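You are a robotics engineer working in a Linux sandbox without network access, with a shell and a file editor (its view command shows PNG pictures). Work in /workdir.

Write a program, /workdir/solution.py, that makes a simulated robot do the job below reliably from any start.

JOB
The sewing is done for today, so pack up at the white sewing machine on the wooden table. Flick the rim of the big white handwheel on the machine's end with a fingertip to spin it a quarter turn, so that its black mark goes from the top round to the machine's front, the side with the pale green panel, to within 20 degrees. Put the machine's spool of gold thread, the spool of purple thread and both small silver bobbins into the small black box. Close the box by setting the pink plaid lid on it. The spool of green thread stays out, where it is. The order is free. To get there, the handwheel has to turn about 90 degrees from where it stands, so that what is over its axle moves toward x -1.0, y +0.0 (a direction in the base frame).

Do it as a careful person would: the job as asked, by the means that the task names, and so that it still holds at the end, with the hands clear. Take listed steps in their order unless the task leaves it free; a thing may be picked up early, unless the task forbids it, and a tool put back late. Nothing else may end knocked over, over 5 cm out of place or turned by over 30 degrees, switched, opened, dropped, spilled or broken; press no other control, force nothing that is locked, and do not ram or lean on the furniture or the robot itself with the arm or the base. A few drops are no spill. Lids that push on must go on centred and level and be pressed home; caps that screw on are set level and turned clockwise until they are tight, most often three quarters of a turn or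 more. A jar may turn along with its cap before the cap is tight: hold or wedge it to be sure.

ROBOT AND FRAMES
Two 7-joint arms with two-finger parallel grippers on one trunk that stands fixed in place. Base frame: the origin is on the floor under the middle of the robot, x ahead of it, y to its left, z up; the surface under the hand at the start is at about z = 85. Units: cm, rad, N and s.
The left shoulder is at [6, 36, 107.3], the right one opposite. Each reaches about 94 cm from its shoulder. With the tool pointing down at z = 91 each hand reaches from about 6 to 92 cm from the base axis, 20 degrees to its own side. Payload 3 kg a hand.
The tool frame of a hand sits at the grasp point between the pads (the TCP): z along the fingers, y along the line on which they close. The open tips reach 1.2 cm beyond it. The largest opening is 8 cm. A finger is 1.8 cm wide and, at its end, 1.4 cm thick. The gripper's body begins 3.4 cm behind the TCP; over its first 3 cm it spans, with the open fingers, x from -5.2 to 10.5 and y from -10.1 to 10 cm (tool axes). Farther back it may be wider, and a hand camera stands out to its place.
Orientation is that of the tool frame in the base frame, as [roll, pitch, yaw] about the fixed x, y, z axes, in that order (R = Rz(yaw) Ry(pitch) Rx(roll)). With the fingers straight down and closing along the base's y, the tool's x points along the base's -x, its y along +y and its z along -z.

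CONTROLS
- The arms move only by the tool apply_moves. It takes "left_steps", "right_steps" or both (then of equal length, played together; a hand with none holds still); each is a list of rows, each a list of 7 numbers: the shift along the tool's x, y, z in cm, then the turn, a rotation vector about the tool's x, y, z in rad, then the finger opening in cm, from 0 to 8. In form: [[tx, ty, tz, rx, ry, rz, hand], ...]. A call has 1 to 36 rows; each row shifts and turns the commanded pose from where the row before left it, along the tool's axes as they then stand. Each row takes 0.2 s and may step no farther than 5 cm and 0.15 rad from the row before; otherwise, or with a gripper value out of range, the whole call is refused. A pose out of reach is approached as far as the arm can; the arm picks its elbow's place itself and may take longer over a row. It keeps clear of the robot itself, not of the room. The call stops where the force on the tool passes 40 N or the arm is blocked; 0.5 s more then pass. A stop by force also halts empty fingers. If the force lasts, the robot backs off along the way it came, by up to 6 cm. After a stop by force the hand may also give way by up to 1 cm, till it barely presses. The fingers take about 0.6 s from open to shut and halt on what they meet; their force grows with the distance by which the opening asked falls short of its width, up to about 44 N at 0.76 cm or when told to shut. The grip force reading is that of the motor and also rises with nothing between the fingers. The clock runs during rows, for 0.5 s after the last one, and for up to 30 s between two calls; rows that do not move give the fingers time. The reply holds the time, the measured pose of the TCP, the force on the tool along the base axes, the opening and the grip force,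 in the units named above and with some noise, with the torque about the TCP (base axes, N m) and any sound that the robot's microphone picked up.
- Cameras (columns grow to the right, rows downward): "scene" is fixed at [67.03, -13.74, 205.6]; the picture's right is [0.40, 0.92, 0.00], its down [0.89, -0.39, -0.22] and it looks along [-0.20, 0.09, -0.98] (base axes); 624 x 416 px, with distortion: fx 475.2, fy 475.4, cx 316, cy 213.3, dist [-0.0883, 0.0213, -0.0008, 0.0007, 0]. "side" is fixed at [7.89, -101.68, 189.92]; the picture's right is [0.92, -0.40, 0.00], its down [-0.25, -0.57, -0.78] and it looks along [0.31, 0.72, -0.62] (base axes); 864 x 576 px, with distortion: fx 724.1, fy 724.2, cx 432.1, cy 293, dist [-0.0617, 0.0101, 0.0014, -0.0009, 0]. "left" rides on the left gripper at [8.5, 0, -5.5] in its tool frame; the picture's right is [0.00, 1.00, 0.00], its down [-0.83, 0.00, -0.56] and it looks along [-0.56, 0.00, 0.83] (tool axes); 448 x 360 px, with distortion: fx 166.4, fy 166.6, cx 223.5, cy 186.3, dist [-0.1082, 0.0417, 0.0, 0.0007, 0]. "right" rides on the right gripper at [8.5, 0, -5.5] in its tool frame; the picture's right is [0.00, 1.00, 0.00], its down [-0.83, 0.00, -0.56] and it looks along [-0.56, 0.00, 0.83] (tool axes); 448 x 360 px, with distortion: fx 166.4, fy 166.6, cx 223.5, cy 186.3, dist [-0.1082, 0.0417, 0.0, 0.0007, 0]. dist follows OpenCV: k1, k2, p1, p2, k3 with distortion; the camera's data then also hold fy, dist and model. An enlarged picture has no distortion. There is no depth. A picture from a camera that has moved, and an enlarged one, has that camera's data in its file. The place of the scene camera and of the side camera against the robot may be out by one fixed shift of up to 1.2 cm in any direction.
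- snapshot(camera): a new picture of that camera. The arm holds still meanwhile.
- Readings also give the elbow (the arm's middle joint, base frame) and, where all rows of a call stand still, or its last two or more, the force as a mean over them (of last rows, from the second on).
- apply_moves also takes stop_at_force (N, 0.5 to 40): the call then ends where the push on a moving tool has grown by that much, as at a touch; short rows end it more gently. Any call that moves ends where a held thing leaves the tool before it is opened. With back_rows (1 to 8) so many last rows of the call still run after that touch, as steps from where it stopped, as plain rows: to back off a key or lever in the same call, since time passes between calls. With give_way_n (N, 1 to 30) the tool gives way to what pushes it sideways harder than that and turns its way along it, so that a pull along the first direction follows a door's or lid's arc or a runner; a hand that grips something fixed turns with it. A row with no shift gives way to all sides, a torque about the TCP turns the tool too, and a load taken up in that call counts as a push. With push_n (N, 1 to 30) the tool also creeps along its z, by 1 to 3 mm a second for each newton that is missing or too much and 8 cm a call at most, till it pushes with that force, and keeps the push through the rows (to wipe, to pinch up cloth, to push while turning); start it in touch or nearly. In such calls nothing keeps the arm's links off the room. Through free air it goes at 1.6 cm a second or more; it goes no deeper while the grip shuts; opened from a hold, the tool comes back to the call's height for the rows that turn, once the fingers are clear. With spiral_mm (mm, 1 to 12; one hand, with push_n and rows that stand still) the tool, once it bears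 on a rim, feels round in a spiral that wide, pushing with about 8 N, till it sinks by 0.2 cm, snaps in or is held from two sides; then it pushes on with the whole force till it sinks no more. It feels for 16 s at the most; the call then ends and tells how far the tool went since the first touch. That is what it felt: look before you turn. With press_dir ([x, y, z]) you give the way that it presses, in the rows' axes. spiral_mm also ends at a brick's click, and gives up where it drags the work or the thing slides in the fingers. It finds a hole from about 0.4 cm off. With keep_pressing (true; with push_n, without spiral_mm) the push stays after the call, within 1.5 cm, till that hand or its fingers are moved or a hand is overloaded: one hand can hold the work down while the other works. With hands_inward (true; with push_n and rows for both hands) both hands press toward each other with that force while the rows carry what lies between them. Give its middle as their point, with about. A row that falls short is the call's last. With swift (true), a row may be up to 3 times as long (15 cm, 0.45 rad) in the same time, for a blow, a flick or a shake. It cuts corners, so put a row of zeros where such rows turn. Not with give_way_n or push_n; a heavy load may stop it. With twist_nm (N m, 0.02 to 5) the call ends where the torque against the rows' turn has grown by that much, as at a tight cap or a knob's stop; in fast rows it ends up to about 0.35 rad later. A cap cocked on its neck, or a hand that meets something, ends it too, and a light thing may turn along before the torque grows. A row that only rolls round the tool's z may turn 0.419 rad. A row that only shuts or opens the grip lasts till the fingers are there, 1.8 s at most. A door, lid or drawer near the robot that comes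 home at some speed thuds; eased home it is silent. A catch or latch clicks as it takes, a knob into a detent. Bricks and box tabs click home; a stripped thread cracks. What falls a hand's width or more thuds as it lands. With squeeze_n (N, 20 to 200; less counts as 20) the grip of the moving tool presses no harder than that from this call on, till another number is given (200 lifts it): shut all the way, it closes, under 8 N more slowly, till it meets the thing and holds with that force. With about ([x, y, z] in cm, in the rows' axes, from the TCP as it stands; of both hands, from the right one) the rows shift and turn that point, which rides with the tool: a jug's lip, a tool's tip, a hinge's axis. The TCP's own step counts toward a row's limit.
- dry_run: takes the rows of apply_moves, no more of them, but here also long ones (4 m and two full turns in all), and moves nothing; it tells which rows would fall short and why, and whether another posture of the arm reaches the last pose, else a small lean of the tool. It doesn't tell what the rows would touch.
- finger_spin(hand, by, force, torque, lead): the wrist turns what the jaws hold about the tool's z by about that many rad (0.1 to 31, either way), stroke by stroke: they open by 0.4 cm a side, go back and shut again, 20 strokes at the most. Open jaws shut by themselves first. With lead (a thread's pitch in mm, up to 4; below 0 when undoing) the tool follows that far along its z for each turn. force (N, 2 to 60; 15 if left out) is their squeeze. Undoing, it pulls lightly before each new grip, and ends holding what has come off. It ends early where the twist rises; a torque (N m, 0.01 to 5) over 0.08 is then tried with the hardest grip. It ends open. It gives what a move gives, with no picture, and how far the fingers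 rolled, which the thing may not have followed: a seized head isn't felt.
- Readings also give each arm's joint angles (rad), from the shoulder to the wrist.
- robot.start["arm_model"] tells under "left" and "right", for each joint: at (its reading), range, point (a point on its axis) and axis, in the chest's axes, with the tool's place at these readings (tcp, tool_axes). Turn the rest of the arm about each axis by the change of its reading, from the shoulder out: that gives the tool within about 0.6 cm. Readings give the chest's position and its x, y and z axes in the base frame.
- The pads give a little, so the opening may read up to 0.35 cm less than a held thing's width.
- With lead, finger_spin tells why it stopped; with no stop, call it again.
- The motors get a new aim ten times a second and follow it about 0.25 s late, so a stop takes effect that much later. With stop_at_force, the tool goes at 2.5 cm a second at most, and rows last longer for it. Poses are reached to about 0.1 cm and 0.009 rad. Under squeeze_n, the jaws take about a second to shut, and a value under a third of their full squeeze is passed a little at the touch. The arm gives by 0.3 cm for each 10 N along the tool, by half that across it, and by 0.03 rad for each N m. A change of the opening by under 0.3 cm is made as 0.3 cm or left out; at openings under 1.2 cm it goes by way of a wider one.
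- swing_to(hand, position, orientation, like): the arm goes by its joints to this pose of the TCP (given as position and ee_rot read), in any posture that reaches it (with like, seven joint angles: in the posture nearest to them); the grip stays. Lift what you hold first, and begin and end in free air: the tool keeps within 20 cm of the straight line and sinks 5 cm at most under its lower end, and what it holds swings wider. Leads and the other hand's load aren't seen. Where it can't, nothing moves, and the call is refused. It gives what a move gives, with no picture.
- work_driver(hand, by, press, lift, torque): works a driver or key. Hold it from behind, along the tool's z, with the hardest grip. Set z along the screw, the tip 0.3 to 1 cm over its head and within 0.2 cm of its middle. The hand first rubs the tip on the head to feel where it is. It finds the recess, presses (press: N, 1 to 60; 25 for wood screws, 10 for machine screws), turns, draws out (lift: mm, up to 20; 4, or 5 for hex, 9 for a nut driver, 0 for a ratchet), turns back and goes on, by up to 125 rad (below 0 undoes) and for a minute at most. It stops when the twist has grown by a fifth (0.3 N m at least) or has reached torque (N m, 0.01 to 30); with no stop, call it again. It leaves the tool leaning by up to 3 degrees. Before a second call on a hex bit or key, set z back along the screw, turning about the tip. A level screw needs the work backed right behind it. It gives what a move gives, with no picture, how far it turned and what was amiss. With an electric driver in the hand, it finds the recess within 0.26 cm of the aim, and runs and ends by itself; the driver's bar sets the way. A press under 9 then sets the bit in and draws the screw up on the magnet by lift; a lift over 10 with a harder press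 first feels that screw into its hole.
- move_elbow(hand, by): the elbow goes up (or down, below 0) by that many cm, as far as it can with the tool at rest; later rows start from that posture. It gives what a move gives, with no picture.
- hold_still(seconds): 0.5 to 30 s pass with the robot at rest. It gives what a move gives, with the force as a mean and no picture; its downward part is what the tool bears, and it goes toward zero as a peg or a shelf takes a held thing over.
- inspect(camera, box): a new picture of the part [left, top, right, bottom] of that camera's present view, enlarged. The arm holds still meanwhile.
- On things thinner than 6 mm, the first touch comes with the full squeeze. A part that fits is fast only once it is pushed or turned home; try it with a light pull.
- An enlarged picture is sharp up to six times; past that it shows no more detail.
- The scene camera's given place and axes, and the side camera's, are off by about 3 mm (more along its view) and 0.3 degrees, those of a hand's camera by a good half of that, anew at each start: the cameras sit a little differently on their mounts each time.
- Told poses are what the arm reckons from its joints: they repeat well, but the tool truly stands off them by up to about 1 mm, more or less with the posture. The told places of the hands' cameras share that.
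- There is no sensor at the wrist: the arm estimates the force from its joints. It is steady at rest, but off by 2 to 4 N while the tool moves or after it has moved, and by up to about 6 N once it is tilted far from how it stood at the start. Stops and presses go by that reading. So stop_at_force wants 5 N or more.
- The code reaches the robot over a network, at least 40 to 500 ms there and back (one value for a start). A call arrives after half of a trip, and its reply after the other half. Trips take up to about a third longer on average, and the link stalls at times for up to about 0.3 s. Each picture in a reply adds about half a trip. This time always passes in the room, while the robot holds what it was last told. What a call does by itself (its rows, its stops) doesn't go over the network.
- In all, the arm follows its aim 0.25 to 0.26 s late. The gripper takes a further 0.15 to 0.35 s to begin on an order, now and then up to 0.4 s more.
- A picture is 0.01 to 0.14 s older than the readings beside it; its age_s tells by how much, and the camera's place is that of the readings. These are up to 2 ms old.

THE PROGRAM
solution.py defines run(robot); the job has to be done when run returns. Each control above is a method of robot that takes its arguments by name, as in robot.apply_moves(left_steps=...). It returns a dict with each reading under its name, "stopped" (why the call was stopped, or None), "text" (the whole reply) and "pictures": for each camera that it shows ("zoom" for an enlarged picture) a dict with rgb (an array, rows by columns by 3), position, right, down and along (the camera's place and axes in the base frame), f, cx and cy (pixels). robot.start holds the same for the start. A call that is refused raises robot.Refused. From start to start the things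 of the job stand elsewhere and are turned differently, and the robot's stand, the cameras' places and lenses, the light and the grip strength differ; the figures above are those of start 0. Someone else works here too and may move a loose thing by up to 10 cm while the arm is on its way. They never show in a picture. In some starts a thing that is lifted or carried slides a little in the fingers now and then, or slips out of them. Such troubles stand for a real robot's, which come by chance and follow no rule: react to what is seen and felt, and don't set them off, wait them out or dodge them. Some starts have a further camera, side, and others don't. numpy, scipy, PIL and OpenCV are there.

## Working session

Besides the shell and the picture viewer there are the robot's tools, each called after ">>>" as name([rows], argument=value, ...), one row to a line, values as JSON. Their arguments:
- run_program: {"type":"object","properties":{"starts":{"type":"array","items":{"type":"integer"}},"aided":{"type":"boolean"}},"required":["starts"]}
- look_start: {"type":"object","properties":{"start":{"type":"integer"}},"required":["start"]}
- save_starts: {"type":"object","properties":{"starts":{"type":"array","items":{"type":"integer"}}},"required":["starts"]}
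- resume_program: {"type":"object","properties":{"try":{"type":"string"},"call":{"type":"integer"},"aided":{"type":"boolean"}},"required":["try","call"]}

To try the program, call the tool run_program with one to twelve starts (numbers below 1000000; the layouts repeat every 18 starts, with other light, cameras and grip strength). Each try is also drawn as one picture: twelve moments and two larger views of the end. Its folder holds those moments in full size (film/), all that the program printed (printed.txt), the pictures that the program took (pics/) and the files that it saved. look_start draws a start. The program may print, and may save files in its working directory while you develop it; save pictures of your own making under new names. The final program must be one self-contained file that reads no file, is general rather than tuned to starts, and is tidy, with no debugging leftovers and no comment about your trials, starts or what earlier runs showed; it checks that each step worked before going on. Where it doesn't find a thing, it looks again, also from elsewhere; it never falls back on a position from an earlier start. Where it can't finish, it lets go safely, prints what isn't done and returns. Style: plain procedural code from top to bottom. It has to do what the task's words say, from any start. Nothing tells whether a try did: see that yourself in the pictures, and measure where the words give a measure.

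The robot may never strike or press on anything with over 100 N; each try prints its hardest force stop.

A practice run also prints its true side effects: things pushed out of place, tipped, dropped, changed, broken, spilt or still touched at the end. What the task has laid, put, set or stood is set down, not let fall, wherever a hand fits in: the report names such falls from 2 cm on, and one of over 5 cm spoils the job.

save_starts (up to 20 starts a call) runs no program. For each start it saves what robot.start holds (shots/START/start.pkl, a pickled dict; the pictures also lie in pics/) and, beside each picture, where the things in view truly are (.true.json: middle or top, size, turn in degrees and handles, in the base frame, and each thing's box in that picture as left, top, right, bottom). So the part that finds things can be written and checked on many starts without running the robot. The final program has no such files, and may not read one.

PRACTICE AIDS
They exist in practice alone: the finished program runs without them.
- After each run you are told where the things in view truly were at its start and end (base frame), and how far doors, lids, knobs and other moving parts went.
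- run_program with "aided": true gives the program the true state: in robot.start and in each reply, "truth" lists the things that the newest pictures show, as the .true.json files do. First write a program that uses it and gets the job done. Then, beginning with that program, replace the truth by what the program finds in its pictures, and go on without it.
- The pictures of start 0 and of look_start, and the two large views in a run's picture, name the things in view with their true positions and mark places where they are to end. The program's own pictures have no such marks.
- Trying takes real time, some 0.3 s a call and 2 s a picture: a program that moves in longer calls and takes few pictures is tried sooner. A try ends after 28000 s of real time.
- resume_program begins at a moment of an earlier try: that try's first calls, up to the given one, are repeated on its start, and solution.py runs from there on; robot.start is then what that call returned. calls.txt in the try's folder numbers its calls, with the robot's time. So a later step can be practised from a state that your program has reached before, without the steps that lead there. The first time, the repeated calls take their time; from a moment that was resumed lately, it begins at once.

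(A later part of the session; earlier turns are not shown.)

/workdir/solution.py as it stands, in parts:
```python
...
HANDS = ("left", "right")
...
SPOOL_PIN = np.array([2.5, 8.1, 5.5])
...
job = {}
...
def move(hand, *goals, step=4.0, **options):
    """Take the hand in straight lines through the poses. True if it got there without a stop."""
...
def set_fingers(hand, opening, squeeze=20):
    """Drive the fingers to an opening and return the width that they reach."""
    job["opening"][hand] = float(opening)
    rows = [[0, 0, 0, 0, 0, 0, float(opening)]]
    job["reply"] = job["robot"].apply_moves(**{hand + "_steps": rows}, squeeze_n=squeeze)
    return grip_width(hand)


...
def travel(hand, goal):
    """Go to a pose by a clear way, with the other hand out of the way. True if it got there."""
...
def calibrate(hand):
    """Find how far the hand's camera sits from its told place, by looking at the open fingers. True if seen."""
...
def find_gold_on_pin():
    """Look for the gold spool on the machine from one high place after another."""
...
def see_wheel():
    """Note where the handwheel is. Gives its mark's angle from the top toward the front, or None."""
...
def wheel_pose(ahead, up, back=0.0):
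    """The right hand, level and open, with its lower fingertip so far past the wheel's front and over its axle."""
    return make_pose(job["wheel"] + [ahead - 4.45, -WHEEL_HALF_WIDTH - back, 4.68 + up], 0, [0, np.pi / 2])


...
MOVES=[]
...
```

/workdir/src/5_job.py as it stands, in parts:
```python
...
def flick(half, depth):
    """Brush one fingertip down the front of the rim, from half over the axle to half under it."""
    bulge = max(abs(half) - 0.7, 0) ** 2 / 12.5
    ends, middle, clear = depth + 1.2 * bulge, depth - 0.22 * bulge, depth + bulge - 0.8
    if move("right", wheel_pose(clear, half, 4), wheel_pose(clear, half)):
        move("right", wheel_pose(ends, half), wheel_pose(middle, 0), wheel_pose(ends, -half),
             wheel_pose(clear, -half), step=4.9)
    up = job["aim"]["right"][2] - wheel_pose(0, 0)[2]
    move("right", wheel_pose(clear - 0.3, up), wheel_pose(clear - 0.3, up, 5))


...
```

>>> run_program(starts=[210,212,214,216,219,215,211], aided=true)

```text
start 210: the program ran to its end; ended at 51 s after 37 calls; force stops 1, the hardest at 40 N; side effects: none; picture: runs/036_start210/film.png
truly, at the start (base frame, cm): handwheel middle [69.0, 6.9, 109.0], turned to -0.0 degrees (shut 0.0, open 360.0); bobbin middle [50.1, 12.7, 85.6], turned -96.0 degrees; black pin box middle [27.2, -9.4, 87.6], turned -22.0 degrees; bobbin middle [43.2, 5.5, 85.6], turned -18.0 degrees; gold topstitching thread middle [71.5, 15.0, 116.6], turned -90.0 degrees; thread spool middle [38.4, -32.5, 87.1], turned -95.0 degrees; plaid box lid middle [27.8, 4.1, 86.2], turned 7.0 degrees; stitch dial middle [58.5, 16.7, 107.2], turned to -40.0 degrees (shut -40.0, open 40.0)
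truly, at the end (base frame, cm): handwheel middle [69.0, 6.9, 109.0], turned to 80.6 degrees (shut 0.0, open 360.0); bobbin middle [50.1, 12.7, 85.6], turned -96.0 degrees; black pin box middle [27.2, -9.4, 87.6], turned -22.0 degrees; bobbin middle [43.2, 5.5, 85.6], turned -18.0 degrees; gold topstitching thread middle [71.5, 15.0, 116.6], turned -90.0 degrees; thread spool middle [38.4, -32.5, 87.1], turned -95.0 degrees; plaid box lid middle [27.8, 4.1, 86.2], turned 7.0 degrees; stitch dial middle [58.5, 16.7, 107.2], turned to -40.0 degrees (shut -40.0, open 40.0); linen square middle [65.3, -12.3, 86.7], its own corners [[50.5, 2.2, 86.7], [50.1, -24.0, 87.4], [78.4, -25.5, 86.7], [79.1, 0.6, 87.1]], 100% lying open; felt pressing board middle [65.0, -12.0, 85.8], turned -90.0 degrees; sewing machine middle [67.9, 27.4, 102.2], turned -90.0 degrees; iron heat dial middle [100.0, -4.5, 93.5], turned to 0.0 degrees (shut 0.0, open 270.0); presser foot lever middle [62.0, 34.9, 103.2], turned to 0.0 degrees (shut 0.0, open 45.0); iron middle [100.0, -3.0, 93.2], turned -90.0 degrees; silicone iron rest middle [100.0, -3.0, 85.3], turned -90.0 degrees
truly, parts that move: handwheel turns from 0 (shut) to 360 (open) degrees: -0 at the start, -0 to 80.6 on the way, 80.6 at the end; stitch dial turns from -40 (shut) to 40 (open) degrees: -40 at the start, -40 to -40 on the way, -40 at the end; iron heat dial turns from 0 (shut) to 270 (open) degrees: 0 at the start, 0 to 0 on the way, 0 at the end; presser foot lever turns from 0 (shut) to 45 (open) degrees: 0 at the start, 0 to 0 on the way, 0 at the end; presser foot slides from 0 (shut) to 10 (open) mm: 0 at the start, 0 to 0 on the way, 0 at the end
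   calib left [ 8.4   0.14 -5.46] 0.67
   calib right [ 8.36 -0.11 -5.33] 0.6
   SEARCH t 18.4 #12 gold(71,15|0.48) box(27,-9|0.54) lid(27,4|0.57) purple(38,-32|0.63) spool(35,-25|0.62 ERR 8.4) bobbin(50,13|0.66) bobbin(43,5|0.57)
   wheel -3 (6) score 0.34 moved [0.5 0.3 0.1] err [0.02 0.13 0.05] -0.0
   MOVE FAILED right 39.6 [-0.4 -0.   4.4] [ 65.    6.1 109.2   0.    0.    1.6] elbow [24.29, -29.6, 133.6] ): the force on the tool passed its limit at 40 N (t
   wheel 45 (6) score 0.32 moved [-0. -0.  0.] err [0.   0.11 0.07] 46.7
   wheel 82 (6) score 0.32 moved [-0.   0.  -0.1] err [-0.02  0.12  0.02] 80.6
   F 38.3 rows 4 rel [0.45 0.   4.52] f [4.5, 7.4, -3.9] q [ 0.29  0.34  0.12  1.75  1.74  1.2  -0.55] |  None
   F 39.6 rows 4 rel [ 0.01 -0.01 -0.02] f [-0.8, 3.6, -1.6] q [ 0.28  0.38  0.13  1.78  1.76  1.21 -0.63] | stopped in row 4 (right hand): the force on the tool passed its limit at 40 N (the readings are from after the stop); the commanded pose is now the measured one None
   F 41.0 rows 3 rel [ 0.34 -4.94  0.04] f [4.6, 5.6, -2.3] q [ 0.22  0.34  0.1   1.85  1.73  1.3  -0.65] |  None
   F 44.9 rows 3 rel [-0.67  0.02  1.42] f [4.2, 7.9, -1.9] q [ 0.26  0.35  0.16  1.81  1.76  1.2  -0.63] |  None
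   F 46.3 rows 4 rel [-0.61 -0.07 -1.3 ] f [4.3, 6.2, -2.8] q [ 0.26  0.38  0.16  1.82  1.77  1.21 -0.68] |  None
   F 48.3 rows 3 rel [-0.95 -4.91 -1.3 ] f [2.2, 7.1, -1.4] q [ 0.2   0.33  0.13  1.9   1.74  1.29 -0.68] |  None
Not done: both bobbins into the box; the gold and the purple spool into the box; the lid onto the box.
t 50.4 []

start 212: the program ran to its end; ended at 48 s after 31 calls; force stops 0; side effects: none; picture: runs/036_start212/film.png
truly, at the start (base frame, cm): handwheel middle [69.0, -3.1, 109.0], turned to -0.0 degrees (shut 0.0, open 360.0); bobbin middle [41.5, -4.8, 85.6], turned -17.0 degrees; black pin box middle [23.2, 1.8, 87.6], turned 143.0 degrees; bobbin middle [55.9, 29.3, 85.6], turned 23.0 degrees; gold topstitching thread middle [71.5, 5.0, 116.6], turned -90.0 degrees; thread spool middle [24.0, -7.2, 87.1], turned -177.0 degrees; plaid box lid middle [30.1, 15.2, 86.2], turned 56.0 degrees; stitch dial middle [58.5, 6.7, 107.2], turned to -40.0 degrees (shut -40.0, open 40.0); presser foot lever middle [62.0, 24.9, 103.2], turned to 0.0 degrees (shut 0.0, open 45.0)
truly, at the end (base frame, cm): handwheel middle [69.0, -3.1, 109.0], turned to 78.6 degrees (shut 0.0, open 360.0); bobbin middle [41.5, -4.8, 85.6], turned -17.0 degrees; black pin box middle [23.2, 1.8, 87.6], turned 143.0 degrees; bobbin middle [55.9, 29.3, 85.6], turned 23.0 degrees; gold topstitching thread middle [71.5, 5.0, 116.6], turned -90.0 degrees; thread spool middle [24.0, -7.2, 87.1], turned -177.0 degrees; plaid box lid middle [30.1, 15.2, 86.2], turned 56.0 degrees; stitch dial middle [58.5, 6.7, 107.2], turned to -40.0 degrees (shut -40.0, open 40.0); linen square middle [65.3, -22.3, 86.7], its own corners [[50.5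, -7.8, 86.7], [50.1, -34.0, 87.4], [78.4, -35.5, 86.7], [79.1, -9.4, 87.1]], 100% lying open; felt pressing board middle [65.0, -22.0, 85.8], turned -90.0 degrees; sewing machine middle [67.9, 17.4, 102.2], turned -90.0 degrees; iron heat dial middle [100.0, -14.5, 93.5], turned to 0.0 degrees (shut 0.0, open 270.0); presser foot lever middle [62.0, 24.9, 103.2], turned to 0.0 degrees (shut 0.0, open 45.0); iron middle [100.0, -13.0, 93.2], turned -90.0 degrees; silicone iron rest middle [100.0, -13.0, 85.3], turned -90.0 degrees
truly, parts that move: handwheel turns from 0 (shut) to 360 (open) degrees: -0 at the start, -0 to 78.6 on the way, 78.6 at the end; stitch dial turns from -40 (shut) to 40 (open) degrees: -40 at the start, -40 to -40 on the way, -40 at the end; presser foot lever turns from 0 (shut) to 45 (open) degrees: 0 at the start, 0 to 0 on the way, 0 at the end; start and stop key slides from 0 (shut) to 2 (open) mm: -0 at the start, -0 to -0 on the way, -0 at the end; iron heat dial turns from 0 (shut) to 270 (open) degrees: 0 at the start, 0 to 0 on the way, 0 at the end
   calib left [ 8.59 -0.42 -5.66] 0.62
   calib right [ 8.5   0.01 -5.6 ] 0.63
   SEARCH t 20.4 #12 gold(72,5|0.35) box(23,2|0.50) lid(30,15|0.48) green(35,-35|0.67) purple(24,-7|0.61) bobbin(56,29|0.60) bobbin(41,-5|0.56)
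   wheel -2 (7) score 0.42 moved [-0.1  0.  -0. ] err [-0.01  0.08 -0.02] -0.0
   wheel 79 (6) score 0.41 moved [-0.  0. -0.] err [-0.02  0.09 -0.05] 78.6
   F 41.2 rows 4 rel [0.38 0.06 4.48] f [-1.0, 3.6, -1.1] q [ 0.26  0.25 -0.05  1.88  1.7   1.4  -0.56] |  None
   F 42.9 rows 4 rel [ 0.38 -0.04 -4.54] f [-1.0, 1.8, -1.6] q [ 0.24  0.37 -0.03  1.92  1.72  1.42 -0.72] |  None
   F 44.3 rows 3 rel [ 0.13 -5.04 -4.5 ] f [-2.0, 2.2, -1.0] q [ 0.18  0.34 -0.07  1.96  1.67  1.5  -0.73] |  None
Not done: both bobbins into the box; the gold and the purple spool into the box; the lid onto the box.
t 47.3 []

start 214: the program ran to its end; ended at 46 s after 31 calls; force stops 0; side effects: none; picture: runs/036_start214/film.png
truly, at the start (base frame, cm): handwheel middle [69.0, 1.9, 109.0], turned to -0.0 degrees (shut 0.0, open 360.0); bobbin middle [55.6, 31.3, 85.6], turned 42.0 degrees; black pin box middle [22.9, -3.1, 87.6], turned -93.0 degrees; bobbin middle [34.5, 0.5, 85.6], turned 138.0 degrees; gold topstitching thread middle [71.5, 10.0, 116.6], turned -90.0 degrees; thread spool middle [44.7, -32.2, 87.1], turned 159.0 degrees; plaid box lid middle [29.8, 13.1, 86.2], turned -146.0 degrees; stitch dial middle [58.5, 11.7, 107.2], turned to -40.0 degrees (shut -40.0, open 40.0); presser foot lever middle [62.0, 29.9, 103.2], turned to 0.0 degrees (shut 0.0, open 45.0)
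truly, at the end (base frame, cm): handwheel middle [69.0, 1.9, 109.0], turned to 80.7 degrees (shut 0.0, open 360.0); bobbin middle [55.6, 31.3, 85.6], turned 42.0 degrees; black pin box middle [22.9, -3.1, 87.6], turned -93.0 degrees; bobbin middle [34.5, 0.5, 85.6], turned 138.0 degrees; gold topstitching thread middle [71.5, 10.0, 116.6], turned -90.0 degrees; thread spool middle [44.7, -32.2, 87.1], turned 159.0 degrees; plaid box lid middle [29.8, 13.1, 86.2], turned -146.0 degrees; stitch dial middle [58.5, 11.7, 107.2], turned to -40.0 degrees (shut -40.0, open 40.0); linen square middle [65.3, -17.3, 86.7], its own corners [[50.5, -2.8, 86.7], [50.1, -29.0, 87.4], [78.4, -30.5, 86.7], [79.1, -4.4, 87.1]], 100% lying open; felt pressing board middle [65.0, -17.0, 85.8], turned -90.0 degrees; sewing machine middle [67.9, 22.4, 102.2], turned -90.0 degrees; sewing machine power key middle [59.3, 14.5, 92.5], slid to -0.0 (shut 0.0, open 0.2); iron heat dial middle [100.0, -9.5, 93.5], turned to 0.0 degrees (shut 0.0, open 270.0); presser foot lever middle [62.0, 29.9, 103.2], turned to 0.0 degrees (shut 0.0, open 45.0); iron middle [100.0, -8.0, 93.2], turned -90.0 degrees; silicone iron rest middle [100.0, -8.0, 85.3], turned -90.0 degrees
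truly, parts that move: handwheel turns from 0 (shut) to 360 (open) degrees: -0 at the start, -0 to 80.7 on the way, 80.7 at the end; stitch dial turns from -40 (shut) to 40 (open) degrees: -40 at the start, -40 to -40 on the way, -40 at the end; presser foot lever turns from 0 (shut) to 45 (open) degrees: 0 at the start, 0 to 0 on the way, 0 at the end; start and stop key slides from 0 (shut) to 2 (open) mm: -0 at the start, -0 to -0 on the way, -0 at the end; sewing machine power key slides from 0 (shut) to 2 (open) mm: -0 at the start, -0 to -0 on the way, -0 at the end; iron heat dial turns from 0 (shut) to 270 (open) degrees: 0 at the start, 0 to 0 on the way, 0 at the end
   calib left [ 8.43 -0.04 -5.68] 0.61
   calib right [ 8.53  0.14 -5.81] 0.58
   SEARCH t 19.0 #12 gold(71,10|0.36) box(23,-3|0.46) lid(30,13|0.52) purple(45,-32|0.65) green(35,-30|0.59) bobbin(56,31|0.63) bobbin(34,0|0.52)
   wheel -3 (6) score 0.37 moved [ 0.1  0.3 -0. ] err [-0.02  0.07 -0.04] -0.0
   wheel 82 (6) score 0.37 moved [-0.  0. -0.] err [-0.02  0.07 -0.05] 80.7
   F 39.3 rows 4 rel [ 0.47 -0.1   4.48] f [1.4, 1.1, -0.4] q [ 0.43  0.29 -0.14  1.82  1.76  1.34 -0.55] |  None
   F 40.8 rows 4 rel [ 0.44 -0.02 -4.62] f [-0.6, 1.5, 0.7] q [ 0.44  0.41 -0.16  1.86  1.81  1.39 -0.71] |  None
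   F 42.8 rows 3 rel [ 0.12 -4.9  -4.63] f [-0.7, 0.3, 0.0] q [ 0.39  0.37 -0.19  1.92  1.76  1.46 -0.72] |  None
Not done: both bobbins into the box; the gold and the purple spool into the box; the lid onto the box.
t 45.2 []

start 216: the program ran to its end; ended at 46 s after 37 calls; force stops 0; side effects: none; picture: runs/036_start216/film.png
truly, at the start (base frame, cm): handwheel middle [79.0, 1.9, 109.0], turned to -0.0 degrees (shut 0.0, open 360.0); bobbin middle [65.6, 31.3, 85.6], turned 40.0 degrees; black pin box middle [35.5, -3.4, 87.6], turned 7.0 degrees; bobbin middle [51.9, 14.0, 85.6], turned 64.0 degrees; gold topstitching thread middle [81.5, 10.0, 116.6], turned -90.0 degrees; thread spool middle [49.5, -40.4, 87.1], turned 118.0 degrees; plaid box lid middle [42.1, 10.9, 86.2], turned 122.0 degrees; stitch dial middle [68.5, 11.7, 107.2], turned to -40.0 degrees (shut -40.0, open 40.0)
truly, at the end (base frame, cm): handwheel middle [79.0, 1.9, 109.0], turned to 91.6 degrees (shut 0.0, open 360.0); bobbin middle [65.6, 31.3, 85.6], turned 40.0 degrees; black pin box middle [35.5, -3.4, 87.6], turned 7.0 degrees; bobbin middle [51.9, 14.0, 85.6], turned 64.0 degrees; gold topstitching thread middle [81.5, 10.0, 116.6], turned -90.0 degrees; thread spool middle [49.5, -40.4, 87.1], turned 118.0 degrees; plaid box lid middle [42.1, 10.9, 86.2], turned 122.0 degrees; stitch dial middle [68.5, 11.7, 107.2], turned to -40.0 degrees (shut -40.0, open 40.0); linen square middle [75.3, -17.3, 86.7], its own corners [[60.5, -2.8, 86.7], [60.1, -29.0, 87.4], [88.4, -30.5, 86.7], [89.1, -4.4, 87.1]], 100% lying open; felt pressing board middle [75.0, -17.0, 85.8], turned -90.0 degrees; sewing machine middle [77.9, 22.4, 102.2],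 turned -90.0 degrees; iron heat dial middle [110.0, -9.5, 93.5], turned to 0.0 degrees (shut 0.0, open 270.0); presser foot lever middle [72.0, 29.9, 103.2], turned to 0.0 degrees (shut 0.0, open 45.0); iron middle [110.0, -8.0, 93.2], turned -90.0 degrees; silicone iron rest middle [110.0, -8.0, 85.3], turned -90.0 degrees
truly, parts that move: handwheel turns from 0 (shut) to 360 (open) degrees: -0 at the start, -0 to 100.8 on the way, 91.6 at the end; stitch dial turns from -40 (shut) to 40 (open) degrees: -40 at the start, -40 to -40 on the way, -40 at the end; iron heat dial turns from 0 (shut) to 270 (open) degrees: 0 at the start, 0 to 0 on the way, 0 at the end; presser foot lever turns from 0 (shut) to 45 (open) degrees: 0 at the start, 0 to 0 on the way, 0 at the end
   calib left [ 8.75  0.19 -5.38] 0.67
   calib right [ 8.26  0.11 -5.17] 0.7
   SEARCH t 15.3 #12 gold(82,10|0.40) box(36,-3|0.61) lid(42,11|0.57) purple(50,-40|0.71) green(45,-30|0.71) bobbin(66,31|0.66) bobbin(52,14|0.59)
   wheel -3 (7) score 0.43 moved [-0.1  0.3 -0. ] err [ 0.02  0.19 -0.02] -0.0
   wheel 103 (7) score 0.43 moved [-0. -0. -0.] err [-0.    0.16 -0.04] 100.8
   wheel 93 (7) score 0.42 moved [-0.  0. -0.] err [-0.    0.17 -0.07] 91.6
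   F 35.0 rows 4 rel [ 0.49 -0.01  4.53] f [-8.3, 0.3, -5.1] q [ 0.3   0.6  -0.05  1.37  1.7   1.34 -0.4 ] |  None
   F 36.5 rows 4 rel [ 0.42  0.08 -4.4 ] f [-6.6, 1.9, -5.7] q [ 0.28  0.69 -0.02  1.42  1.72  1.35 -0.55] |  None
   F 37.7 rows 3 rel [ 0.12 -4.96 -4.46] f [-7.8, 3.0, -4.8] q [ 0.21  0.64 -0.04  1.5   1.69  1.43 -0.58] |  None
   F 41.3 rows 3 rel [-0.59 -0.04 -0.3 ] f [-8.4, 1.5, -4.7] q [ 0.28  0.61 -0.02  1.46  1.71  1.35 -0.51] |  None
   F 42.7 rows 4 rel [-0.61 -0.03  0.43] f [-8.1, 1.4, -3.4] q [ 0.28  0.6  -0.01  1.46  1.7   1.34 -0.5 ] |  None
   F 43.9 rows 3 rel [-0.94 -5.01  0.5 ] f [-8.7, 2.9, -5.1] q [ 0.21  0.55 -0.03  1.54  1.68  1.42 -0.52] |  None
Not done: both bobbins into the box; the gold and the purple spool into the box; the lid onto the box.
t 45.9 []

start 219: the program ran to its end; ended at 60 s after 42 calls; force stops 0; side effects: none; picture: runs/036_start219/film.png
truly, at the start (base frame, cm): handwheel middle [69.0, -3.1, 109.0], turned to -0.0 degrees (shut 0.0, open 360.0); bobbin middle [51.9, 2.5, 85.6], turned 18.0 degrees; black pin box middle [36.0, -6.3, 87.6], turned 115.0 degrees; bobbin middle [45.0, -2.4, 85.6], turned 76.0 degrees; gold topstitching thread middle [71.5, 5.0, 116.6], turned -90.0 degrees; thread spool middle [27.4, -8.1, 87.1], turned -52.0 degrees; plaid box lid middle [24.8, 8.1, 86.2], turned 165.0 degrees; stitch dial middle [58.5, 6.7, 107.2], turned to -40.0 degrees (shut -40.0, open 40.0)
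truly, at the end (base frame, cm): handwheel middle [69.0, -3.1, 109.0], turned to 87.3 degrees (shut 0.0, open 360.0); bobbin middle [51.9, 2.5, 85.6], turned 18.0 degrees; black pin box middle [36.0, -6.3, 87.6], turned 115.0 degrees; bobbin middle [45.0, -2.4, 85.6], turned 76.0 degrees; gold topstitching thread middle [71.5, 5.0, 116.6], turned -90.0 degrees; thread spool middle [27.4, -8.1, 87.1], turned -52.0 degrees; plaid box lid middle [24.8, 8.1, 86.2], turned 165.0 degrees; stitch dial middle [58.5, 6.7, 107.2], turned to -40.0 degrees (shut -40.0, open 40.0); linen square middle [65.3, -22.3, 86.7], its own corners [[50.5, -7.8, 86.7], [50.1, -34.0, 87.4], [78.4, -35.5, 86.7], [79.1, -9.4, 87.1]], 100% lying open; felt pressing board middle [65.0, -22.0, 85.8], turned -90.0 degrees; sewing machine middle [67.9, 17.4, 102.2], turned -90.0 degrees; iron heat dial middle [100.0, -14.5, 93.5], turned to 0.0 degrees (shut 0.0, open 270.0); presser foot lever middle [62.0, 24.9, 103.2], turned to 0.0 degrees (shut 0.0, open 45.0); iron middle [100.0, -13.0, 93.2], turned -90.0 degrees; silicone iron rest middle [100.0, -13.0, 85.3], turned -90.0 degrees
truly, parts that move: handwheel turns from 0 (shut) to 360 (open) degrees: -0 at the start, -0 to 87.3 on the way, 87.3 at the end; stitch dial turns from -40 (shut) to 40 (open) degrees: -40 at the start, -40 to -40 on the way, -40 at the end; presser foot lever turns from 0 (shut) to 45 (open) degrees: 0 at the start, 0 to 0 on the way, 0 at the end; start and stop key slides from 0 (shut) to 2 (open) mm: -0 at the start, -0 to -0 on the way, -0 at the end; iron heat dial turns from 0 (shut) to 270 (open) degrees: 0 at the start, 0 to 0 on the way, 0 at the end
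   calib left [ 8.26  0.1  -5.16] 0.71
   calib right [ 8.56 -0.11 -5.4 ] 0.66
   SEARCH t 24.9 #12 gold(71,5|0.38) box(36,-6|0.58) lid(25,8|0.54) purple(27,-8|0.67) green(35,-35|0.67) bobbin(52,2|0.64) bobbin(45,-2|0.57)
   wheel -2 (7) score 0.41 moved [ 0.2 -0.1  0. ] err [0.04 0.08 0.03] -0.0
   wheel 75 (6) score 0.41 moved [-0. -0. -0.] err [-0.    0.08 -0.01] 74.2
   wheel 88 (6) score 0.41 moved [ 0. -0.  0.] err [ 0.    0.07 -0.01] 87.3
   F 46.4 rows 5 rel [0.42 0.04 4.55] f [-2.2, -2.0, -1.7] q [ 0.35  0.25 -0.14  1.88  1.71  1.41 -0.56] |  None
   F 48.7 rows 4 rel [ 0.43 -0.04 -4.48] f [-2.7, -1.0, -0.9] q [ 0.38  0.37 -0.18  1.92  1.75  1.46 -0.71] |  None
   F 50.0 rows 3 rel [ 0.17 -5.01 -4.47] f [-1.8, -0.3, -1.4] q [ 0.31  0.35 -0.22  1.96  1.7   1.53 -0.72] |  None
   F 54.5 rows 3 rel [-0.63 -0.04  0.45] f [-3.2, -3.2, -2.8] q [ 0.35  0.27 -0.15  1.94  1.73  1.43 -0.65] |  None
   F 56.0 rows 4 rel [-0.6   0.   -0.52] f [-0.5, 0.2, -0.2] q [ 0.35  0.29 -0.15  1.94  1.73  1.43 -0.66] |  None
   F 57.4 rows 3 rel [-0.93 -4.93 -0.44] f [-2.7, -0.2, -0.9] q [ 0.29  0.26 -0.18  1.99  1.68  1.51 -0.67] |  None
Not done: both bobbins into the box; the gold and the purple spool into the box; the lid onto the box.
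t 59.8 []

start 215: the program ran to its end; ended at 51 s after 31 calls; force stops 0; side effects: none; picture: runs/036_start215/film.png
truly, at the start (base frame, cm): handwheel middle [69.0, 1.9, 109.0], turned to -0.0 degrees (shut 0.0, open 360.0); bobbin middle [52.9, 28.4, 85.6], turned -53.0 degrees; black pin box middle [35.7, -5.9, 87.6], turned 2.0 degrees; bobbin middle [39.8, 27.7, 85.6], turned 49.0 degrees; gold topstitching thread middle [71.5, 10.0, 116.6], turned -90.0 degrees; thread spool middle [27.1, -33.8, 87.1], turned -33.0 degrees; plaid box lid middle [28.6, 17.9, 86.2], turned 128.0 degrees; stitch dial middle [58.5, 11.7, 107.2], turned to -40.0 degrees (shut -40.0, open 40.0); presser foot lever middle [62.0, 29.9, 103.2], turned to 0.0 degrees (shut 0.0, open 45.0); sewing machine middle [67.9, 22.4, 102.2], turned -90.0 degrees
truly, at the end (base frame, cm): handwheel middle [69.0, 1.9, 109.0], turned to 85.9 degrees (shut 0.0, open 360.0); bobbin middle [52.9, 28.4, 85.6], turned -53.0 degrees; black pin box middle [35.7, -5.9, 87.6], turned 2.0 degrees; bobbin middle [39.8, 27.7, 85.6], turned 49.0 degrees; gold topstitching thread middle [71.5, 10.0, 116.6], turned -90.0 degrees; thread spool middle [27.1, -33.8, 87.1], turned -33.0 degrees; plaid box lid middle [28.6, 17.9, 86.2], turned 128.0 degrees; stitch dial middle [58.6, 11.7, 107.2], turned to -40.0 degrees (shut -40.0, open 40.0); linen square middle [65.3, -17.3, 86.7], its own corners [[50.5, -2.8, 86.7], [50.1, -29.0, 87.4], [78.4, -30.5, 86.7], [79.1, -4.4, 87.1]], 100% lying open; felt pressing board middle [65.0, -17.0, 85.8], turned -90.0 degrees; sewing machine middle [67.9, 22.4, 102.2], turned -90.0 degrees; sewing machine power key middle [59.4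, 14.5, 92.5], slid to -0.0 (shut 0.0, open 0.2); iron heat dial middle [100.0, -9.5, 93.5], turned to 0.0 degrees (shut 0.0, open 270.0); presser foot lever middle [62.0, 29.9, 103.2], turned to 0.0 degrees (shut 0.0, open 45.0); iron middle [100.0, -8.0, 93.2], turned -90.0 degrees; silicone iron rest middle [100.0, -8.0, 85.3], turned -90.0 degrees
truly, parts that move: handwheel turns from 0 (shut) to 360 (open) degrees: -0 at the start, -0 to 85.9 on the way, 85.9 at the end; stitch dial turns from -40 (shut) to 40 (open) degrees: -40 at the start, -40 to -40 on the way, -40 at the end; presser foot lever turns from 0 (shut) to 45 (open) degrees: 0 at the start, 0 to 0 on the way, 0 at the end; start and stop key slides from 0 (shut) to 2 (open) mm: -0 at the start, -0 to -0 on the way, -0 at the end; presser foot slides from 0 (shut) to 10 (open) mm: 0 at the start, 0 to 0 on the way, 0 at the end; sewing machine power key slides from 0 (shut) to 2 (open) mm: -0 at the start, -0 to -0 on the way, -0 at the end; iron heat dial turns from 0 (shut) to 270 (open) degrees: 0 at the start, 0 to 0 on the way, 0 at the end
   calib left [ 8.62 -0.02 -5.51] 0.61
   calib right [ 8.33  0.07 -5.4 ] 0.62
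   SEARCH t 20.6 #12 gold(71,10|0.38) box(36,-6|0.57) lid(29,18|0.59) purple(27,-34|0.61) green(35,-30|0.54) bobbin(53,28|0.62) bobbin(40,28|0.49)
   wheel -2 (7) score 0.40 moved [-0.   0.3  0. ] err [-0.05  0.09  0.01] -0.0
   wheel 88 (6) score 0.38 moved [ 0.  0. -0.] err [-0.05  0.09 -0.04] 85.9
   F 43.8 rows 4 rel [ 0.42 -0.06  4.51] f [-0.2, 2.7, 0.5] q [ 0.63  0.3  -0.37  1.83  1.8   1.39 -0.54] |  None
   F 46.1 rows 4 rel [ 0.48  0.02 -4.43] f [0.2, 1.1, -1.6] q [ 0.59  0.42 -0.33  1.86  1.85  1.44 -0.69] |  None
   F 47.5 rows 3 rel [ 0.07 -4.99 -4.47] f [-1.6, 4.2, 0.5] q [ 0.53  0.38 -0.36  1.93  1.8   1.51 -0.71] |  None
Not done: both bobbins into the box; the gold and the purple spool into the box; the lid onto the box.
t 50.2 []

start 211: the program ran to its end; ended at 48 s after 31 calls; force stops 0; side effects: none; picture: runs/036_start211/film.png
truly, at the start (base frame, cm): handwheel middle [79.0, 1.9, 109.0], turned to -0.0 degrees (shut 0.0, open 360.0); bobbin middle [49.1, -4.2, 85.6], turned -4.0 degrees; black pin box middle [36.5, -12.4, 87.6], turned -43.0 degrees; bobbin middle [42.3, 19.7, 85.6], turned -105.0 degrees; gold topstitching thread middle [81.5, 10.0, 116.6], turned -90.0 degrees; thread spool middle [34.7, -3.7, 87.1], turned 27.0 degrees; plaid box lid middle [32.6, 10.0, 86.2], turned 75.0 degrees; stitch dial middle [68.5, 11.7, 107.2], turned to -40.0 degrees (shut -40.0, open 40.0)
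truly, at the end (base frame, cm): handwheel middle [79.0, 1.9, 109.0], turned to 86.7 degrees (shut 0.0, open 360.0); bobbin middle [49.1, -4.2, 85.6], turned -4.0 degrees; black pin box middle [36.5, -12.4, 87.6], turned -43.0 degrees; bobbin middle [42.3, 19.7, 85.6], turned -105.0 degrees; gold topstitching thread middle [81.5, 10.0, 116.6], turned -90.0 degrees; thread spool middle [34.7, -3.7, 87.1], turned 27.0 degrees; plaid box lid middle [32.6, 10.0, 86.2], turned 75.0 degrees; stitch dial middle [68.5, 11.7, 107.2], turned to -40.0 degrees (shut -40.0, open 40.0); linen square middle [75.3, -17.3, 86.7], its own corners [[60.5, -2.8, 86.7], [60.1, -29.0, 87.4], [88.4, -30.5, 86.7], [89.1, -4.4, 87.1]], 100% lying open; felt pressing board middle [75.0, -17.0, 85.8], turned -90.0 degrees; sewing machine middle [77.9, 22.4, 102.2], turned -90.0 degrees; iron heat dial middle [110.0, -9.5, 93.5], turned to 0.0 degrees (shut 0.0, open 270.0); presser foot lever middle [72.0, 29.9, 103.2], turned to 0.0 degrees (shut 0.0, open 45.0); iron middle [110.0, -8.0, 93.2], turned -90.0 degrees; silicone iron rest middle [110.0, -8.0, 85.3], turned -90.0 degrees
truly, parts that move: handwheel turns from 0 (shut) to 360 (open) degrees: -0 at the start, -0 to 86.7 on the way, 86.7 at the end; stitch dial turns from -40 (shut) to 40 (open) degrees: -40 at the start, -40 to -40 on the way, -40 at the end; iron heat dial turns from 0 (shut) to 270 (open) degrees: 0 at the start, 0 to 0 on the way, 0 at the end; presser foot lever turns from 0 (shut) to 45 (open) degrees: 0 at the start, 0 to 0 on the way, 0 at the end
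   calib left [ 8.48 -0.07 -5.29] 0.64
   calib right [ 8.83  0.2  -5.68] 0.65
   SEARCH t 18.7 #12 gold(82,10|0.40) box(37,-12|0.59) lid(33,10|0.58) purple(35,-4|0.72) green(45,-30|0.65) bobbin(49,-4|0.60) bobbin(42,20|0.52)
   wheel -3 (7) score 0.36 moved [-0.1  0.  -0. ] err [ 0.03 -0.01 -0.  ] -0.0
   wheel 88 (7) score 0.36 moved [-0. -0. -0.] err [ 0.03 -0.03 -0.04] 86.7
   F 41.4 rows 4 rel [ 0.41 -0.12  4.61] f [2.8, -0.9, 0.8] q [ 0.49  0.61 -0.32  1.39  1.82  1.44 -0.39] |  None
   F 43.8 rows 4 rel [ 0.42  0.13 -4.45] f [3.0, -0.5, 1.9] q [ 0.48  0.71 -0.32  1.42  1.87  1.47 -0.53] |  None
   F 45.1 rows 3 rel [ 0.11 -4.92 -4.42] f [3.8, 0.4, 1.6] q [ 0.43  0.67 -0.33  1.5   1.83  1.55 -0.56] |  None
Not done: both bobbins into the box; the gold and the purple spool into the box; the lid onto the box.
t 47.6 []
```

```bash
cd /workdir; cat > dev/wheel_scan.py <<'EOF'

def do_job(done):
    for hand in HANDS:
        set_fingers(hand, 8.0)
        calibrate(hand)
    gold = find_gold_on_pin()
    job["things"], job["wheel"] = [gold], gold["at"] - SPOOL_PIN
    job["opening"]["right"]=8.0
    global log_wheel
    log_wheel=lambda *a: None
    def view():
        travel("right", wheel_pose(2.5, 0, 11)); a=see_wheel()
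        return [t for t in job['reply'].get('truth') or [] if t['name']=='handwheel'][0]['now']
    before=view()
    for ends,middle in SCAN:
        out=[]
        for sign in (1,-1):
            half=4.5*sign; clear=ends-1.0
            move("right", wheel_pose(clear, half, 4), wheel_pose(clear, half))
            ok=move("right", wheel_pose(ends, half), wheel_pose(middle, 0), wheel_pose(ends, -half), wheel_pose(clear, -half), step=4.99)
            rows=len(MOVES[-1]['args']['right_steps'])
            up = job["aim"]["right"][2] - wheel_pose(0, 0)[2]
            move("right", wheel_pose(clear - 0.5, up), wheel_pose(clear - 0.5, up, 5))
            now=view(); out.append('%4.0f%s'%(now-before,' ' if ok else '!')); before=now
        print('  S %.2f %.2f'%(ends,middle),rows,*out)
    job["wheel"]=None
SCAN=[(1.45,-0.19),(1.45,-0.3),(1.45,-0.4),(1.45,-0.5),(1.45,-0.6),(1.7,-0.45),(1.7,-0.6),(1.7,-0.75),(1.25,-0.19),(1.25,-0.3),(1.25,-0.4),(1.45,-0.1)]
EOF
cat src/[1-9]_*.py dev/wheel_scan.py | grep -v '"   MOVE FAILED"' > solution.py
```

```text
(no output)
```

>>> run_program(starts=[210,212,216,219], aided=true)

```text
start 210: the program ran to its end; ended at 188 s after 157 calls; force stops 0; side effects: none; picture: runs/037_start210/film.png
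truly, at the start (base frame, cm): handwheel middle [69.0, 6.9, 109.0], turned to -0.0 degrees (shut 0.0, open 360.0); bobbin middle [50.1, 12.7, 85.6], turned -96.0 degrees; black pin box middle [27.2, -9.4, 87.6], turned -22.0 degrees; bobbin middle [43.2, 5.5, 85.6], turned -18.0 degrees; gold topstitching thread middle [71.5, 15.0, 116.6], turned -90.0 degrees; thread spool middle [38.4, -32.5, 87.1], turned -95.0 degrees; plaid box lid middle [27.8, 4.1, 86.2], turned 7.0 degrees; stitch dial middle [58.5, 16.7, 107.2], turned to -40.0 degrees (shut -40.0, open 40.0)
truly, at the end (base frame, cm): handwheel middle [69.2, 6.9, 109.0], turned to 116.4 degrees (shut 0.0, open 360.0); bobbin middle [50.1, 12.7, 85.6], turned -96.0 degrees; black pin box middle [27.2, -9.4, 87.6], turned -22.0 degrees; bobbin middle [43.2, 5.5, 85.6], turned -18.0 degrees; gold topstitching thread middle [71.7, 15.0, 116.6], turned -90.0 degrees; thread spool middle [38.4, -32.5, 87.1], turned -95.0 degrees; plaid box lid middle [27.8, 4.1, 86.2], turned 7.0 degrees; stitch dial middle [58.7, 16.6, 107.2], turned to -40.0 degrees (shut -40.0, open 40.0); linen square middle [65.3, -12.3, 86.7], its own corners [[50.5, 2.2, 86.7], [50.1, -24.0, 87.4], [78.4, -25.5, 86.7], [79.1, 0.6, 87.1]], 100% lying open; felt pressing board middle [65.0, -12.0, 85.8], turned -90.0 degrees; sewing machine middle [68.0, 27.3, 102.2], turned -90.0 degrees; iron heat dial middle [100.0, -4.5, 93.5], turned to 0.0 degrees (shut 0.0, open 270.0); iron middle [100.0, -3.0, 93.2], turned -90.0 degrees; presser foot lever middle [62.1, 34.8, 103.2], turned to 0.0 degrees (shut 0.0, open 45.0); silicone iron rest middle [100.0, -3.0, 85.3], turned -90.0 degrees
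truly, parts that move: handwheel turns from 0 (shut) to 360 (open) degrees: -0 at the start, -0 to 212.1 on the way, 116.4 at the end; stitch dial turns from -40 (shut) to 40 (open) degrees: -40 at the start, -40 to -40 on the way, -40 at the end; iron heat dial turns from 0 (shut) to 270 (open) degrees: 0 at the start, 0 to 0 on the way, 0 at the end; presser foot lever turns from 0 (shut) to 45 (open) degrees: 0 at the start, 0 to 0 on the way, 0 at the end; presser foot slides from 0 (shut) to 10 (open) mm: 0 at the start, 0 to 0 on the way, 0 at the end
   calib left [ 8.4   0.14 -5.46] 0.67
   calib right [ 8.36 -0.1  -5.32] 0.6
  S 1.45 -0.19 4   98   -88 
  S 1.45 -0.30 4   93   -81 
  S 1.45 -0.40 4   77   -53 
  S 1.45 -0.50 4   50   -38 
  S 1.45 -0.60 4   41   -12 
  S 1.70 -0.45 4   76   -54 
  S 1.70 -0.60 6   55   -57 
  S 1.70 -0.75 6   59   -60 
  S 1.25 -0.19 4   79   -82 
  S 1.25 -0.30 4   49   -66 
  S 1.25 -0.40 4   56   -25 
  S 1.45 -0.10 4   95   -96 
Not done: the handwheel's quarter turn; both bobbins into the box; the gold and the purple spool into the box; the lid onto the box.
t 187.5 []

start 212: the program ran to its end; ended at 221 s after 157 calls; force stops 1, the hardest at 40 N; side effects: none; picture: runs/037_start212/film.png
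truly, at the start (base frame, cm): handwheel middle [69.0, -3.1, 109.0], turned to -0.0 degrees (shut 0.0, open 360.0); bobbin middle [41.5, -4.8, 85.6], turned -17.0 degrees; black pin box middle [23.2, 1.8, 87.6], turned 143.0 degrees; bobbin middle [55.9, 29.3, 85.6], turned 23.0 degrees; gold topstitching thread middle [71.5, 5.0, 116.6], turned -90.0 degrees; thread spool middle [24.0, -7.2, 87.1], turned -177.0 degrees; plaid box lid middle [30.1, 15.2, 86.2], turned 56.0 degrees; stitch dial middle [58.5, 6.7, 107.2], turned to -40.0 degrees (shut -40.0, open 40.0); presser foot lever middle [62.0, 24.9, 103.2], turned to 0.0 degrees (shut 0.0, open 45.0)
truly, at the end (base frame, cm): handwheel middle [69.1, -3.1, 109.0], turned to 123.8 degrees (shut 0.0, open 360.0); bobbin middle [41.5, -4.8, 85.6], turned -17.0 degrees; black pin box middle [23.2, 1.8, 87.6], turned 143.0 degrees; bobbin middle [55.9, 29.3, 85.6], turned 23.0 degrees; gold topstitching thread middle [71.6, 5.0, 116.6], turned -90.0 degrees; thread spool middle [24.0, -7.2, 87.1], turned -177.0 degrees; plaid box lid middle [30.1, 15.2, 86.2], turned 56.0 degrees; stitch dial middle [58.6, 6.6, 107.2], turned to -40.0 degrees (shut -40.0, open 40.0); linen square middle [65.3, -22.3, 86.7], its own corners [[50.5, -7.8, 86.7], [50.1, -34.0, 87.4], [78.4, -35.5, 86.7], [79.1, -9.4, 87.1]], 100% lying open; felt pressing board middle [65.0, -22.0, 85.8], turned -90.0 degrees; sewing machine middle [68.0, 17.3, 102.2], turned -90.0 degrees; iron heat dial middle [100.0, -14.5, 93.5], turned to 0.0 degrees (shut 0.0, open 270.0); iron middle [100.0, -13.0, 93.2], turned -90.0 degrees; presser foot lever middle [62.0, 24.9, 103.2], turned to 0.0 degrees (shut 0.0, open 45.0); silicone iron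 rest middle [100.0, -13.0, 85.3], turned -90.0 degrees
truly, parts that move: handwheel turns from 0 (shut) to 360 (open) degrees: -0 at the start, -0 to 200.2 on the way, 123.8 at the end; stitch dial turns from -40 (shut) to 40 (open) degrees: -40 at the start, -40 to -40 on the way, -40 at the end; presser foot lever turns from 0 (shut) to 45 (open) degrees: 0 at the start, 0 to 0 on the way, 0 at the end; start and stop key slides from 0 (shut) to 2 (open) mm: -0 at the start, -0 to -0 on the way, -0 at the end; iron heat dial turns from 0 (shut) to 270 (open) degrees: 0 at the start, 0 to 0 on the way, 0 at the end
   calib left [ 8.59 -0.42 -5.67] 0.62
   calib right [ 8.5   0.01 -5.6 ] 0.63
  S 1.45 -0.19 4   83   -72 
  S 1.45 -0.30 4   66   -52 
  S 1.45 -0.40 4   68   -70 
  S 1.45 -0.50 4   72   -47 
  S 1.45 -0.60 4   25    -5 
  S 1.70 -0.45 4   83   -78 
  S 1.70 -0.60 6   63   -36 
  S 1.70 -0.75 6   36   -30 
  S 1.25 -0.19 4   83   -64 
  S 1.25 -0.30 4   58   -71 
  S 1.25 -0.40 4   68   -34 
  S 1.45 -0.10 4   50!  -76 
Not done: the handwheel's quarter turn; both bobbins into the box; the gold and the purple spool into the box; the lid onto the box.
t 220.2 []

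start 216: the program ran to its end; ended at 187 s after 157 calls; force stops 0; side effects: none; picture: runs/037_start216/film.png
truly, at the start (base frame, cm): handwheel middle [79.0, 1.9, 109.0], turned to -0.0 degrees (shut 0.0, open 360.0); bobbin middle [65.6, 31.3, 85.6], turned 40.0 degrees; black pin box middle [35.5, -3.4, 87.6], turned 7.0 degrees; bobbin middle [51.9, 14.0, 85.6], turned 64.0 degrees; gold topstitching thread middle [81.5, 10.0, 116.6], turned -90.0 degrees; thread spool middle [49.5, -40.4, 87.1], turned 118.0 degrees; plaid box lid middle [42.1, 10.9, 86.2], turned 122.0 degrees; stitch dial middle [68.5, 11.7, 107.2], turned to -40.0 degrees (shut -40.0, open 40.0)
truly, at the end (base frame, cm): handwheel middle [79.3, 1.8, 109.0], turned to 239.7 degrees (shut 0.0, open 360.0); bobbin middle [65.6, 31.3, 85.6], turned 40.0 degrees; black pin box middle [35.5, -3.4, 87.6], turned 7.0 degrees; bobbin middle [51.9, 14.0, 85.6], turned 64.0 degrees; gold topstitching thread middle [81.7, 10.0, 116.6], turned -90.0 degrees; thread spool middle [49.5, -40.4, 87.1], turned 118.0 degrees; plaid box lid middle [42.1, 10.9, 86.2], turned 122.0 degrees; stitch dial middle [68.7, 11.6, 107.2], turned to -40.0 degrees (shut -40.0, open 40.0); linen square middle [75.3, -17.3, 86.7], its own corners [[60.5, -2.8, 86.7], [60.1, -29.0, 87.4], [88.4, -30.5, 86.7], [89.1, -4.4, 87.1]], 100% lying open; felt pressing board middle [75.0, -17.0, 85.8], turned -90.0 degrees; sewing machine middle [78.0, 22.3, 102.2], turned -90.0 degrees; iron heat dial middle [110.0, -9.5, 93.5], turned to 0.0 degrees (shut 0.0, open 270.0); iron middle [110.0, -8.0, 93.2], turned -90.0 degrees; presser foot lever middle [72.1, 29.8, 103.2], turned to 0.0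 degrees (shut 0.0, open 45.0); silicone iron rest middle [110.0, -8.0, 85.3], turned -90.0 degrees
truly, parts that move: handwheel turns from 0 (shut) to 360 (open) degrees: -0 at the start, -0 to 336.1 on the way, 239.7 at the end; stitch dial turns from -40 (shut) to 40 (open) degrees: -40 at the start, -40 to -40 on the way, -40 at the end; iron heat dial turns from 0 (shut) to 270 (open) degrees: 0 at the start, 0 to 0 on the way, 0 at the end; presser foot lever turns from 0 (shut) to 45 (open) degrees: 0 at the start, 0 to 0 on the way, 0 at the end
   calib left [ 8.75  0.19 -5.38] 0.67
   calib right [ 8.26  0.11 -5.17] 0.7
  S 1.45 -0.19 4   97   -81 
  S 1.45 -0.30 4   94   -58 
  S 1.45 -0.40 4   87   -55 
  S 1.45 -0.50 4   67   -34 
  S 1.45 -0.60 4   65   -36 
  S 1.70 -0.45 4   80   -91 
  S 1.70 -0.60 6   60   -64 
  S 1.70 -0.75 6   64   -35 
  S 1.25 -0.19 4   88   -72 
  S 1.25 -0.30 4   69   -68 
  S 1.25 -0.40 4   70   -22 
  S 1.45 -0.10 4  110   -96 
Not done: the handwheel's quarter turn; both bobbins into the box; the gold and the purple spool into the box; the lid onto the box.
t 186.4 []

start 219: the program ran to its end; ended at 214 s after 160 calls; force stops 0; side effects: none; picture: runs/037_start219/film.png
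truly, at the start (base frame, cm): handwheel middle [69.0, -3.1, 109.0], turned to -0.0 degrees (shut 0.0, open 360.0); bobbin middle [51.9, 2.5, 85.6], turned 18.0 degrees; black pin box middle [36.0, -6.3, 87.6], turned 115.0 degrees; bobbin middle [45.0, -2.4, 85.6], turned 76.0 degrees; gold topstitching thread middle [71.5, 5.0, 116.6], turned -90.0 degrees; thread spool middle [27.4, -8.1, 87.1], turned -52.0 degrees; plaid box lid middle [24.8, 8.1, 86.2], turned 165.0 degrees; stitch dial middle [58.5, 6.7, 107.2], turned to -40.0 degrees (shut -40.0, open 40.0)
truly, at the end (base frame, cm): handwheel middle [69.1, -3.1, 109.0], turned to 148.5 degrees (shut 0.0, open 360.0); bobbin middle [51.9, 2.5, 85.6], turned 18.0 degrees; black pin box middle [36.0, -6.3, 87.6], turned 115.0 degrees; bobbin middle [45.0, -2.4, 85.6], turned 76.0 degrees; gold topstitching thread middle [71.6, 5.0, 116.6], turned -90.0 degrees; thread spool middle [27.4, -8.1, 87.1], turned -52.0 degrees; plaid box lid middle [24.8, 8.1, 86.2], turned 165.0 degrees; stitch dial middle [58.6, 6.6, 107.2], turned to -40.0 degrees (shut -40.0, open 40.0); linen square middle [65.3, -22.3, 86.7], its own corners [[50.5, -7.8, 86.7], [50.1, -34.0, 87.4], [78.4, -35.5, 86.7], [79.1, -9.4, 87.1]], 100% lying open; felt pressing board middle [65.0, -22.0, 85.8], turned -90.0 degrees; sewing machine middle [68.0, 17.3, 102.2], turned -90.0 degrees; iron heat dial middle [100.0, -14.5, 93.5], turned to 0.0 degrees (shut 0.0, open 270.0); presser foot lever middle [62.1, 24.9, 103.2], turned to 0.0 degrees (shut 0.0, open 45.0); iron middle [100.0, -13.0, 93.2], turned -90.0 degrees; silicone iron rest middle [100.0, -13.0, 85.3], turned -90.0 degrees
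truly, parts that move: handwheel turns from 0 (shut) to 360 (open) degrees: -0 at the start, -0 to 229.9 on the way, 148.5 at the end; stitch dial turns from -40 (shut) to 40 (open) degrees: -40 at the start, -40 to -40 on the way, -40 at the end; presser foot lever turns from 0 (shut) to 45 (open) degrees: 0 at the start, 0 to 0 on the way, 0 at the end; start and stop key slides from 0 (shut) to 2 (open) mm: -0 at the start, -0 to -0 on the way, -0 at the end; iron heat dial turns from 0 (shut) to 270 (open) degrees: 0 at the start, 0 to 0 on the way, 0 at the end
   calib left [ 8.26  0.1  -5.16] 0.71
   calib right [ 8.56 -0.11 -5.4 ] 0.66
  S 1.45 -0.19 4   98   -86 
  S 1.45 -0.30 4   92   -58 
  S 1.45 -0.40 4   59   -55 
  S 1.45 -0.50 4   69   -44 
  S 1.45 -0.60 4   27   -25 
  S 1.70 -0.45 4   88   -64 
  S 1.70 -0.60 6   66   -61 
  S 1.70 -0.75 6   49   -46 
  S 1.25 -0.19 4   77   -78 
  S 1.25 -0.30 4   75   -67 
  S 1.25 -0.40 4   68   -38 
  S 1.45 -0.10 4   86   -81 
Not done: the handwheel's quarter turn; both bobbins into the box; the gold and the purple spool into the box; the lid onto the box.
t 213.3 []
```

```bash
cd /workdir; sed -i 's/depth - 0.22 \* bulge/depth - 0.42 * bulge/' src/5_job.py; grep -n "0.42 \* bulge" src/5_job.py; sed -i "/for m in MOVES\[n:\]:/,/m.get('sound'))/d" dev/wheel_only.py; sed -i '/^    search()$/d' dev/wheel_only.py; cat dev/wheel_only.py; cat src/[1-9]_*.py dev/wheel_only.py | grep -v '"   calib"' > solution.py
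```

```text
13:    ends, middle, clear = depth + 1.2 * bulge, depth - 0.42 * bulge, depth + bulge - 0.8

def do_job(done):
    for hand in HANDS:
        set_fingers(hand, 8.0)
        if not calibrate(hand):
            move(hand, shifted(job["aim"][hand], [-5, 0, 0]) + [0, 0, 0, 0, 0.3, 0])
            calibrate(hand)
    gold = find_gold_on_pin()
    job["things"], job["wheel"] = [gold], gold["at"] - SPOOL_PIN
    n=len(MOVES)
    done["wheel"] = spin_wheel()
    job["wheel"]=None
```

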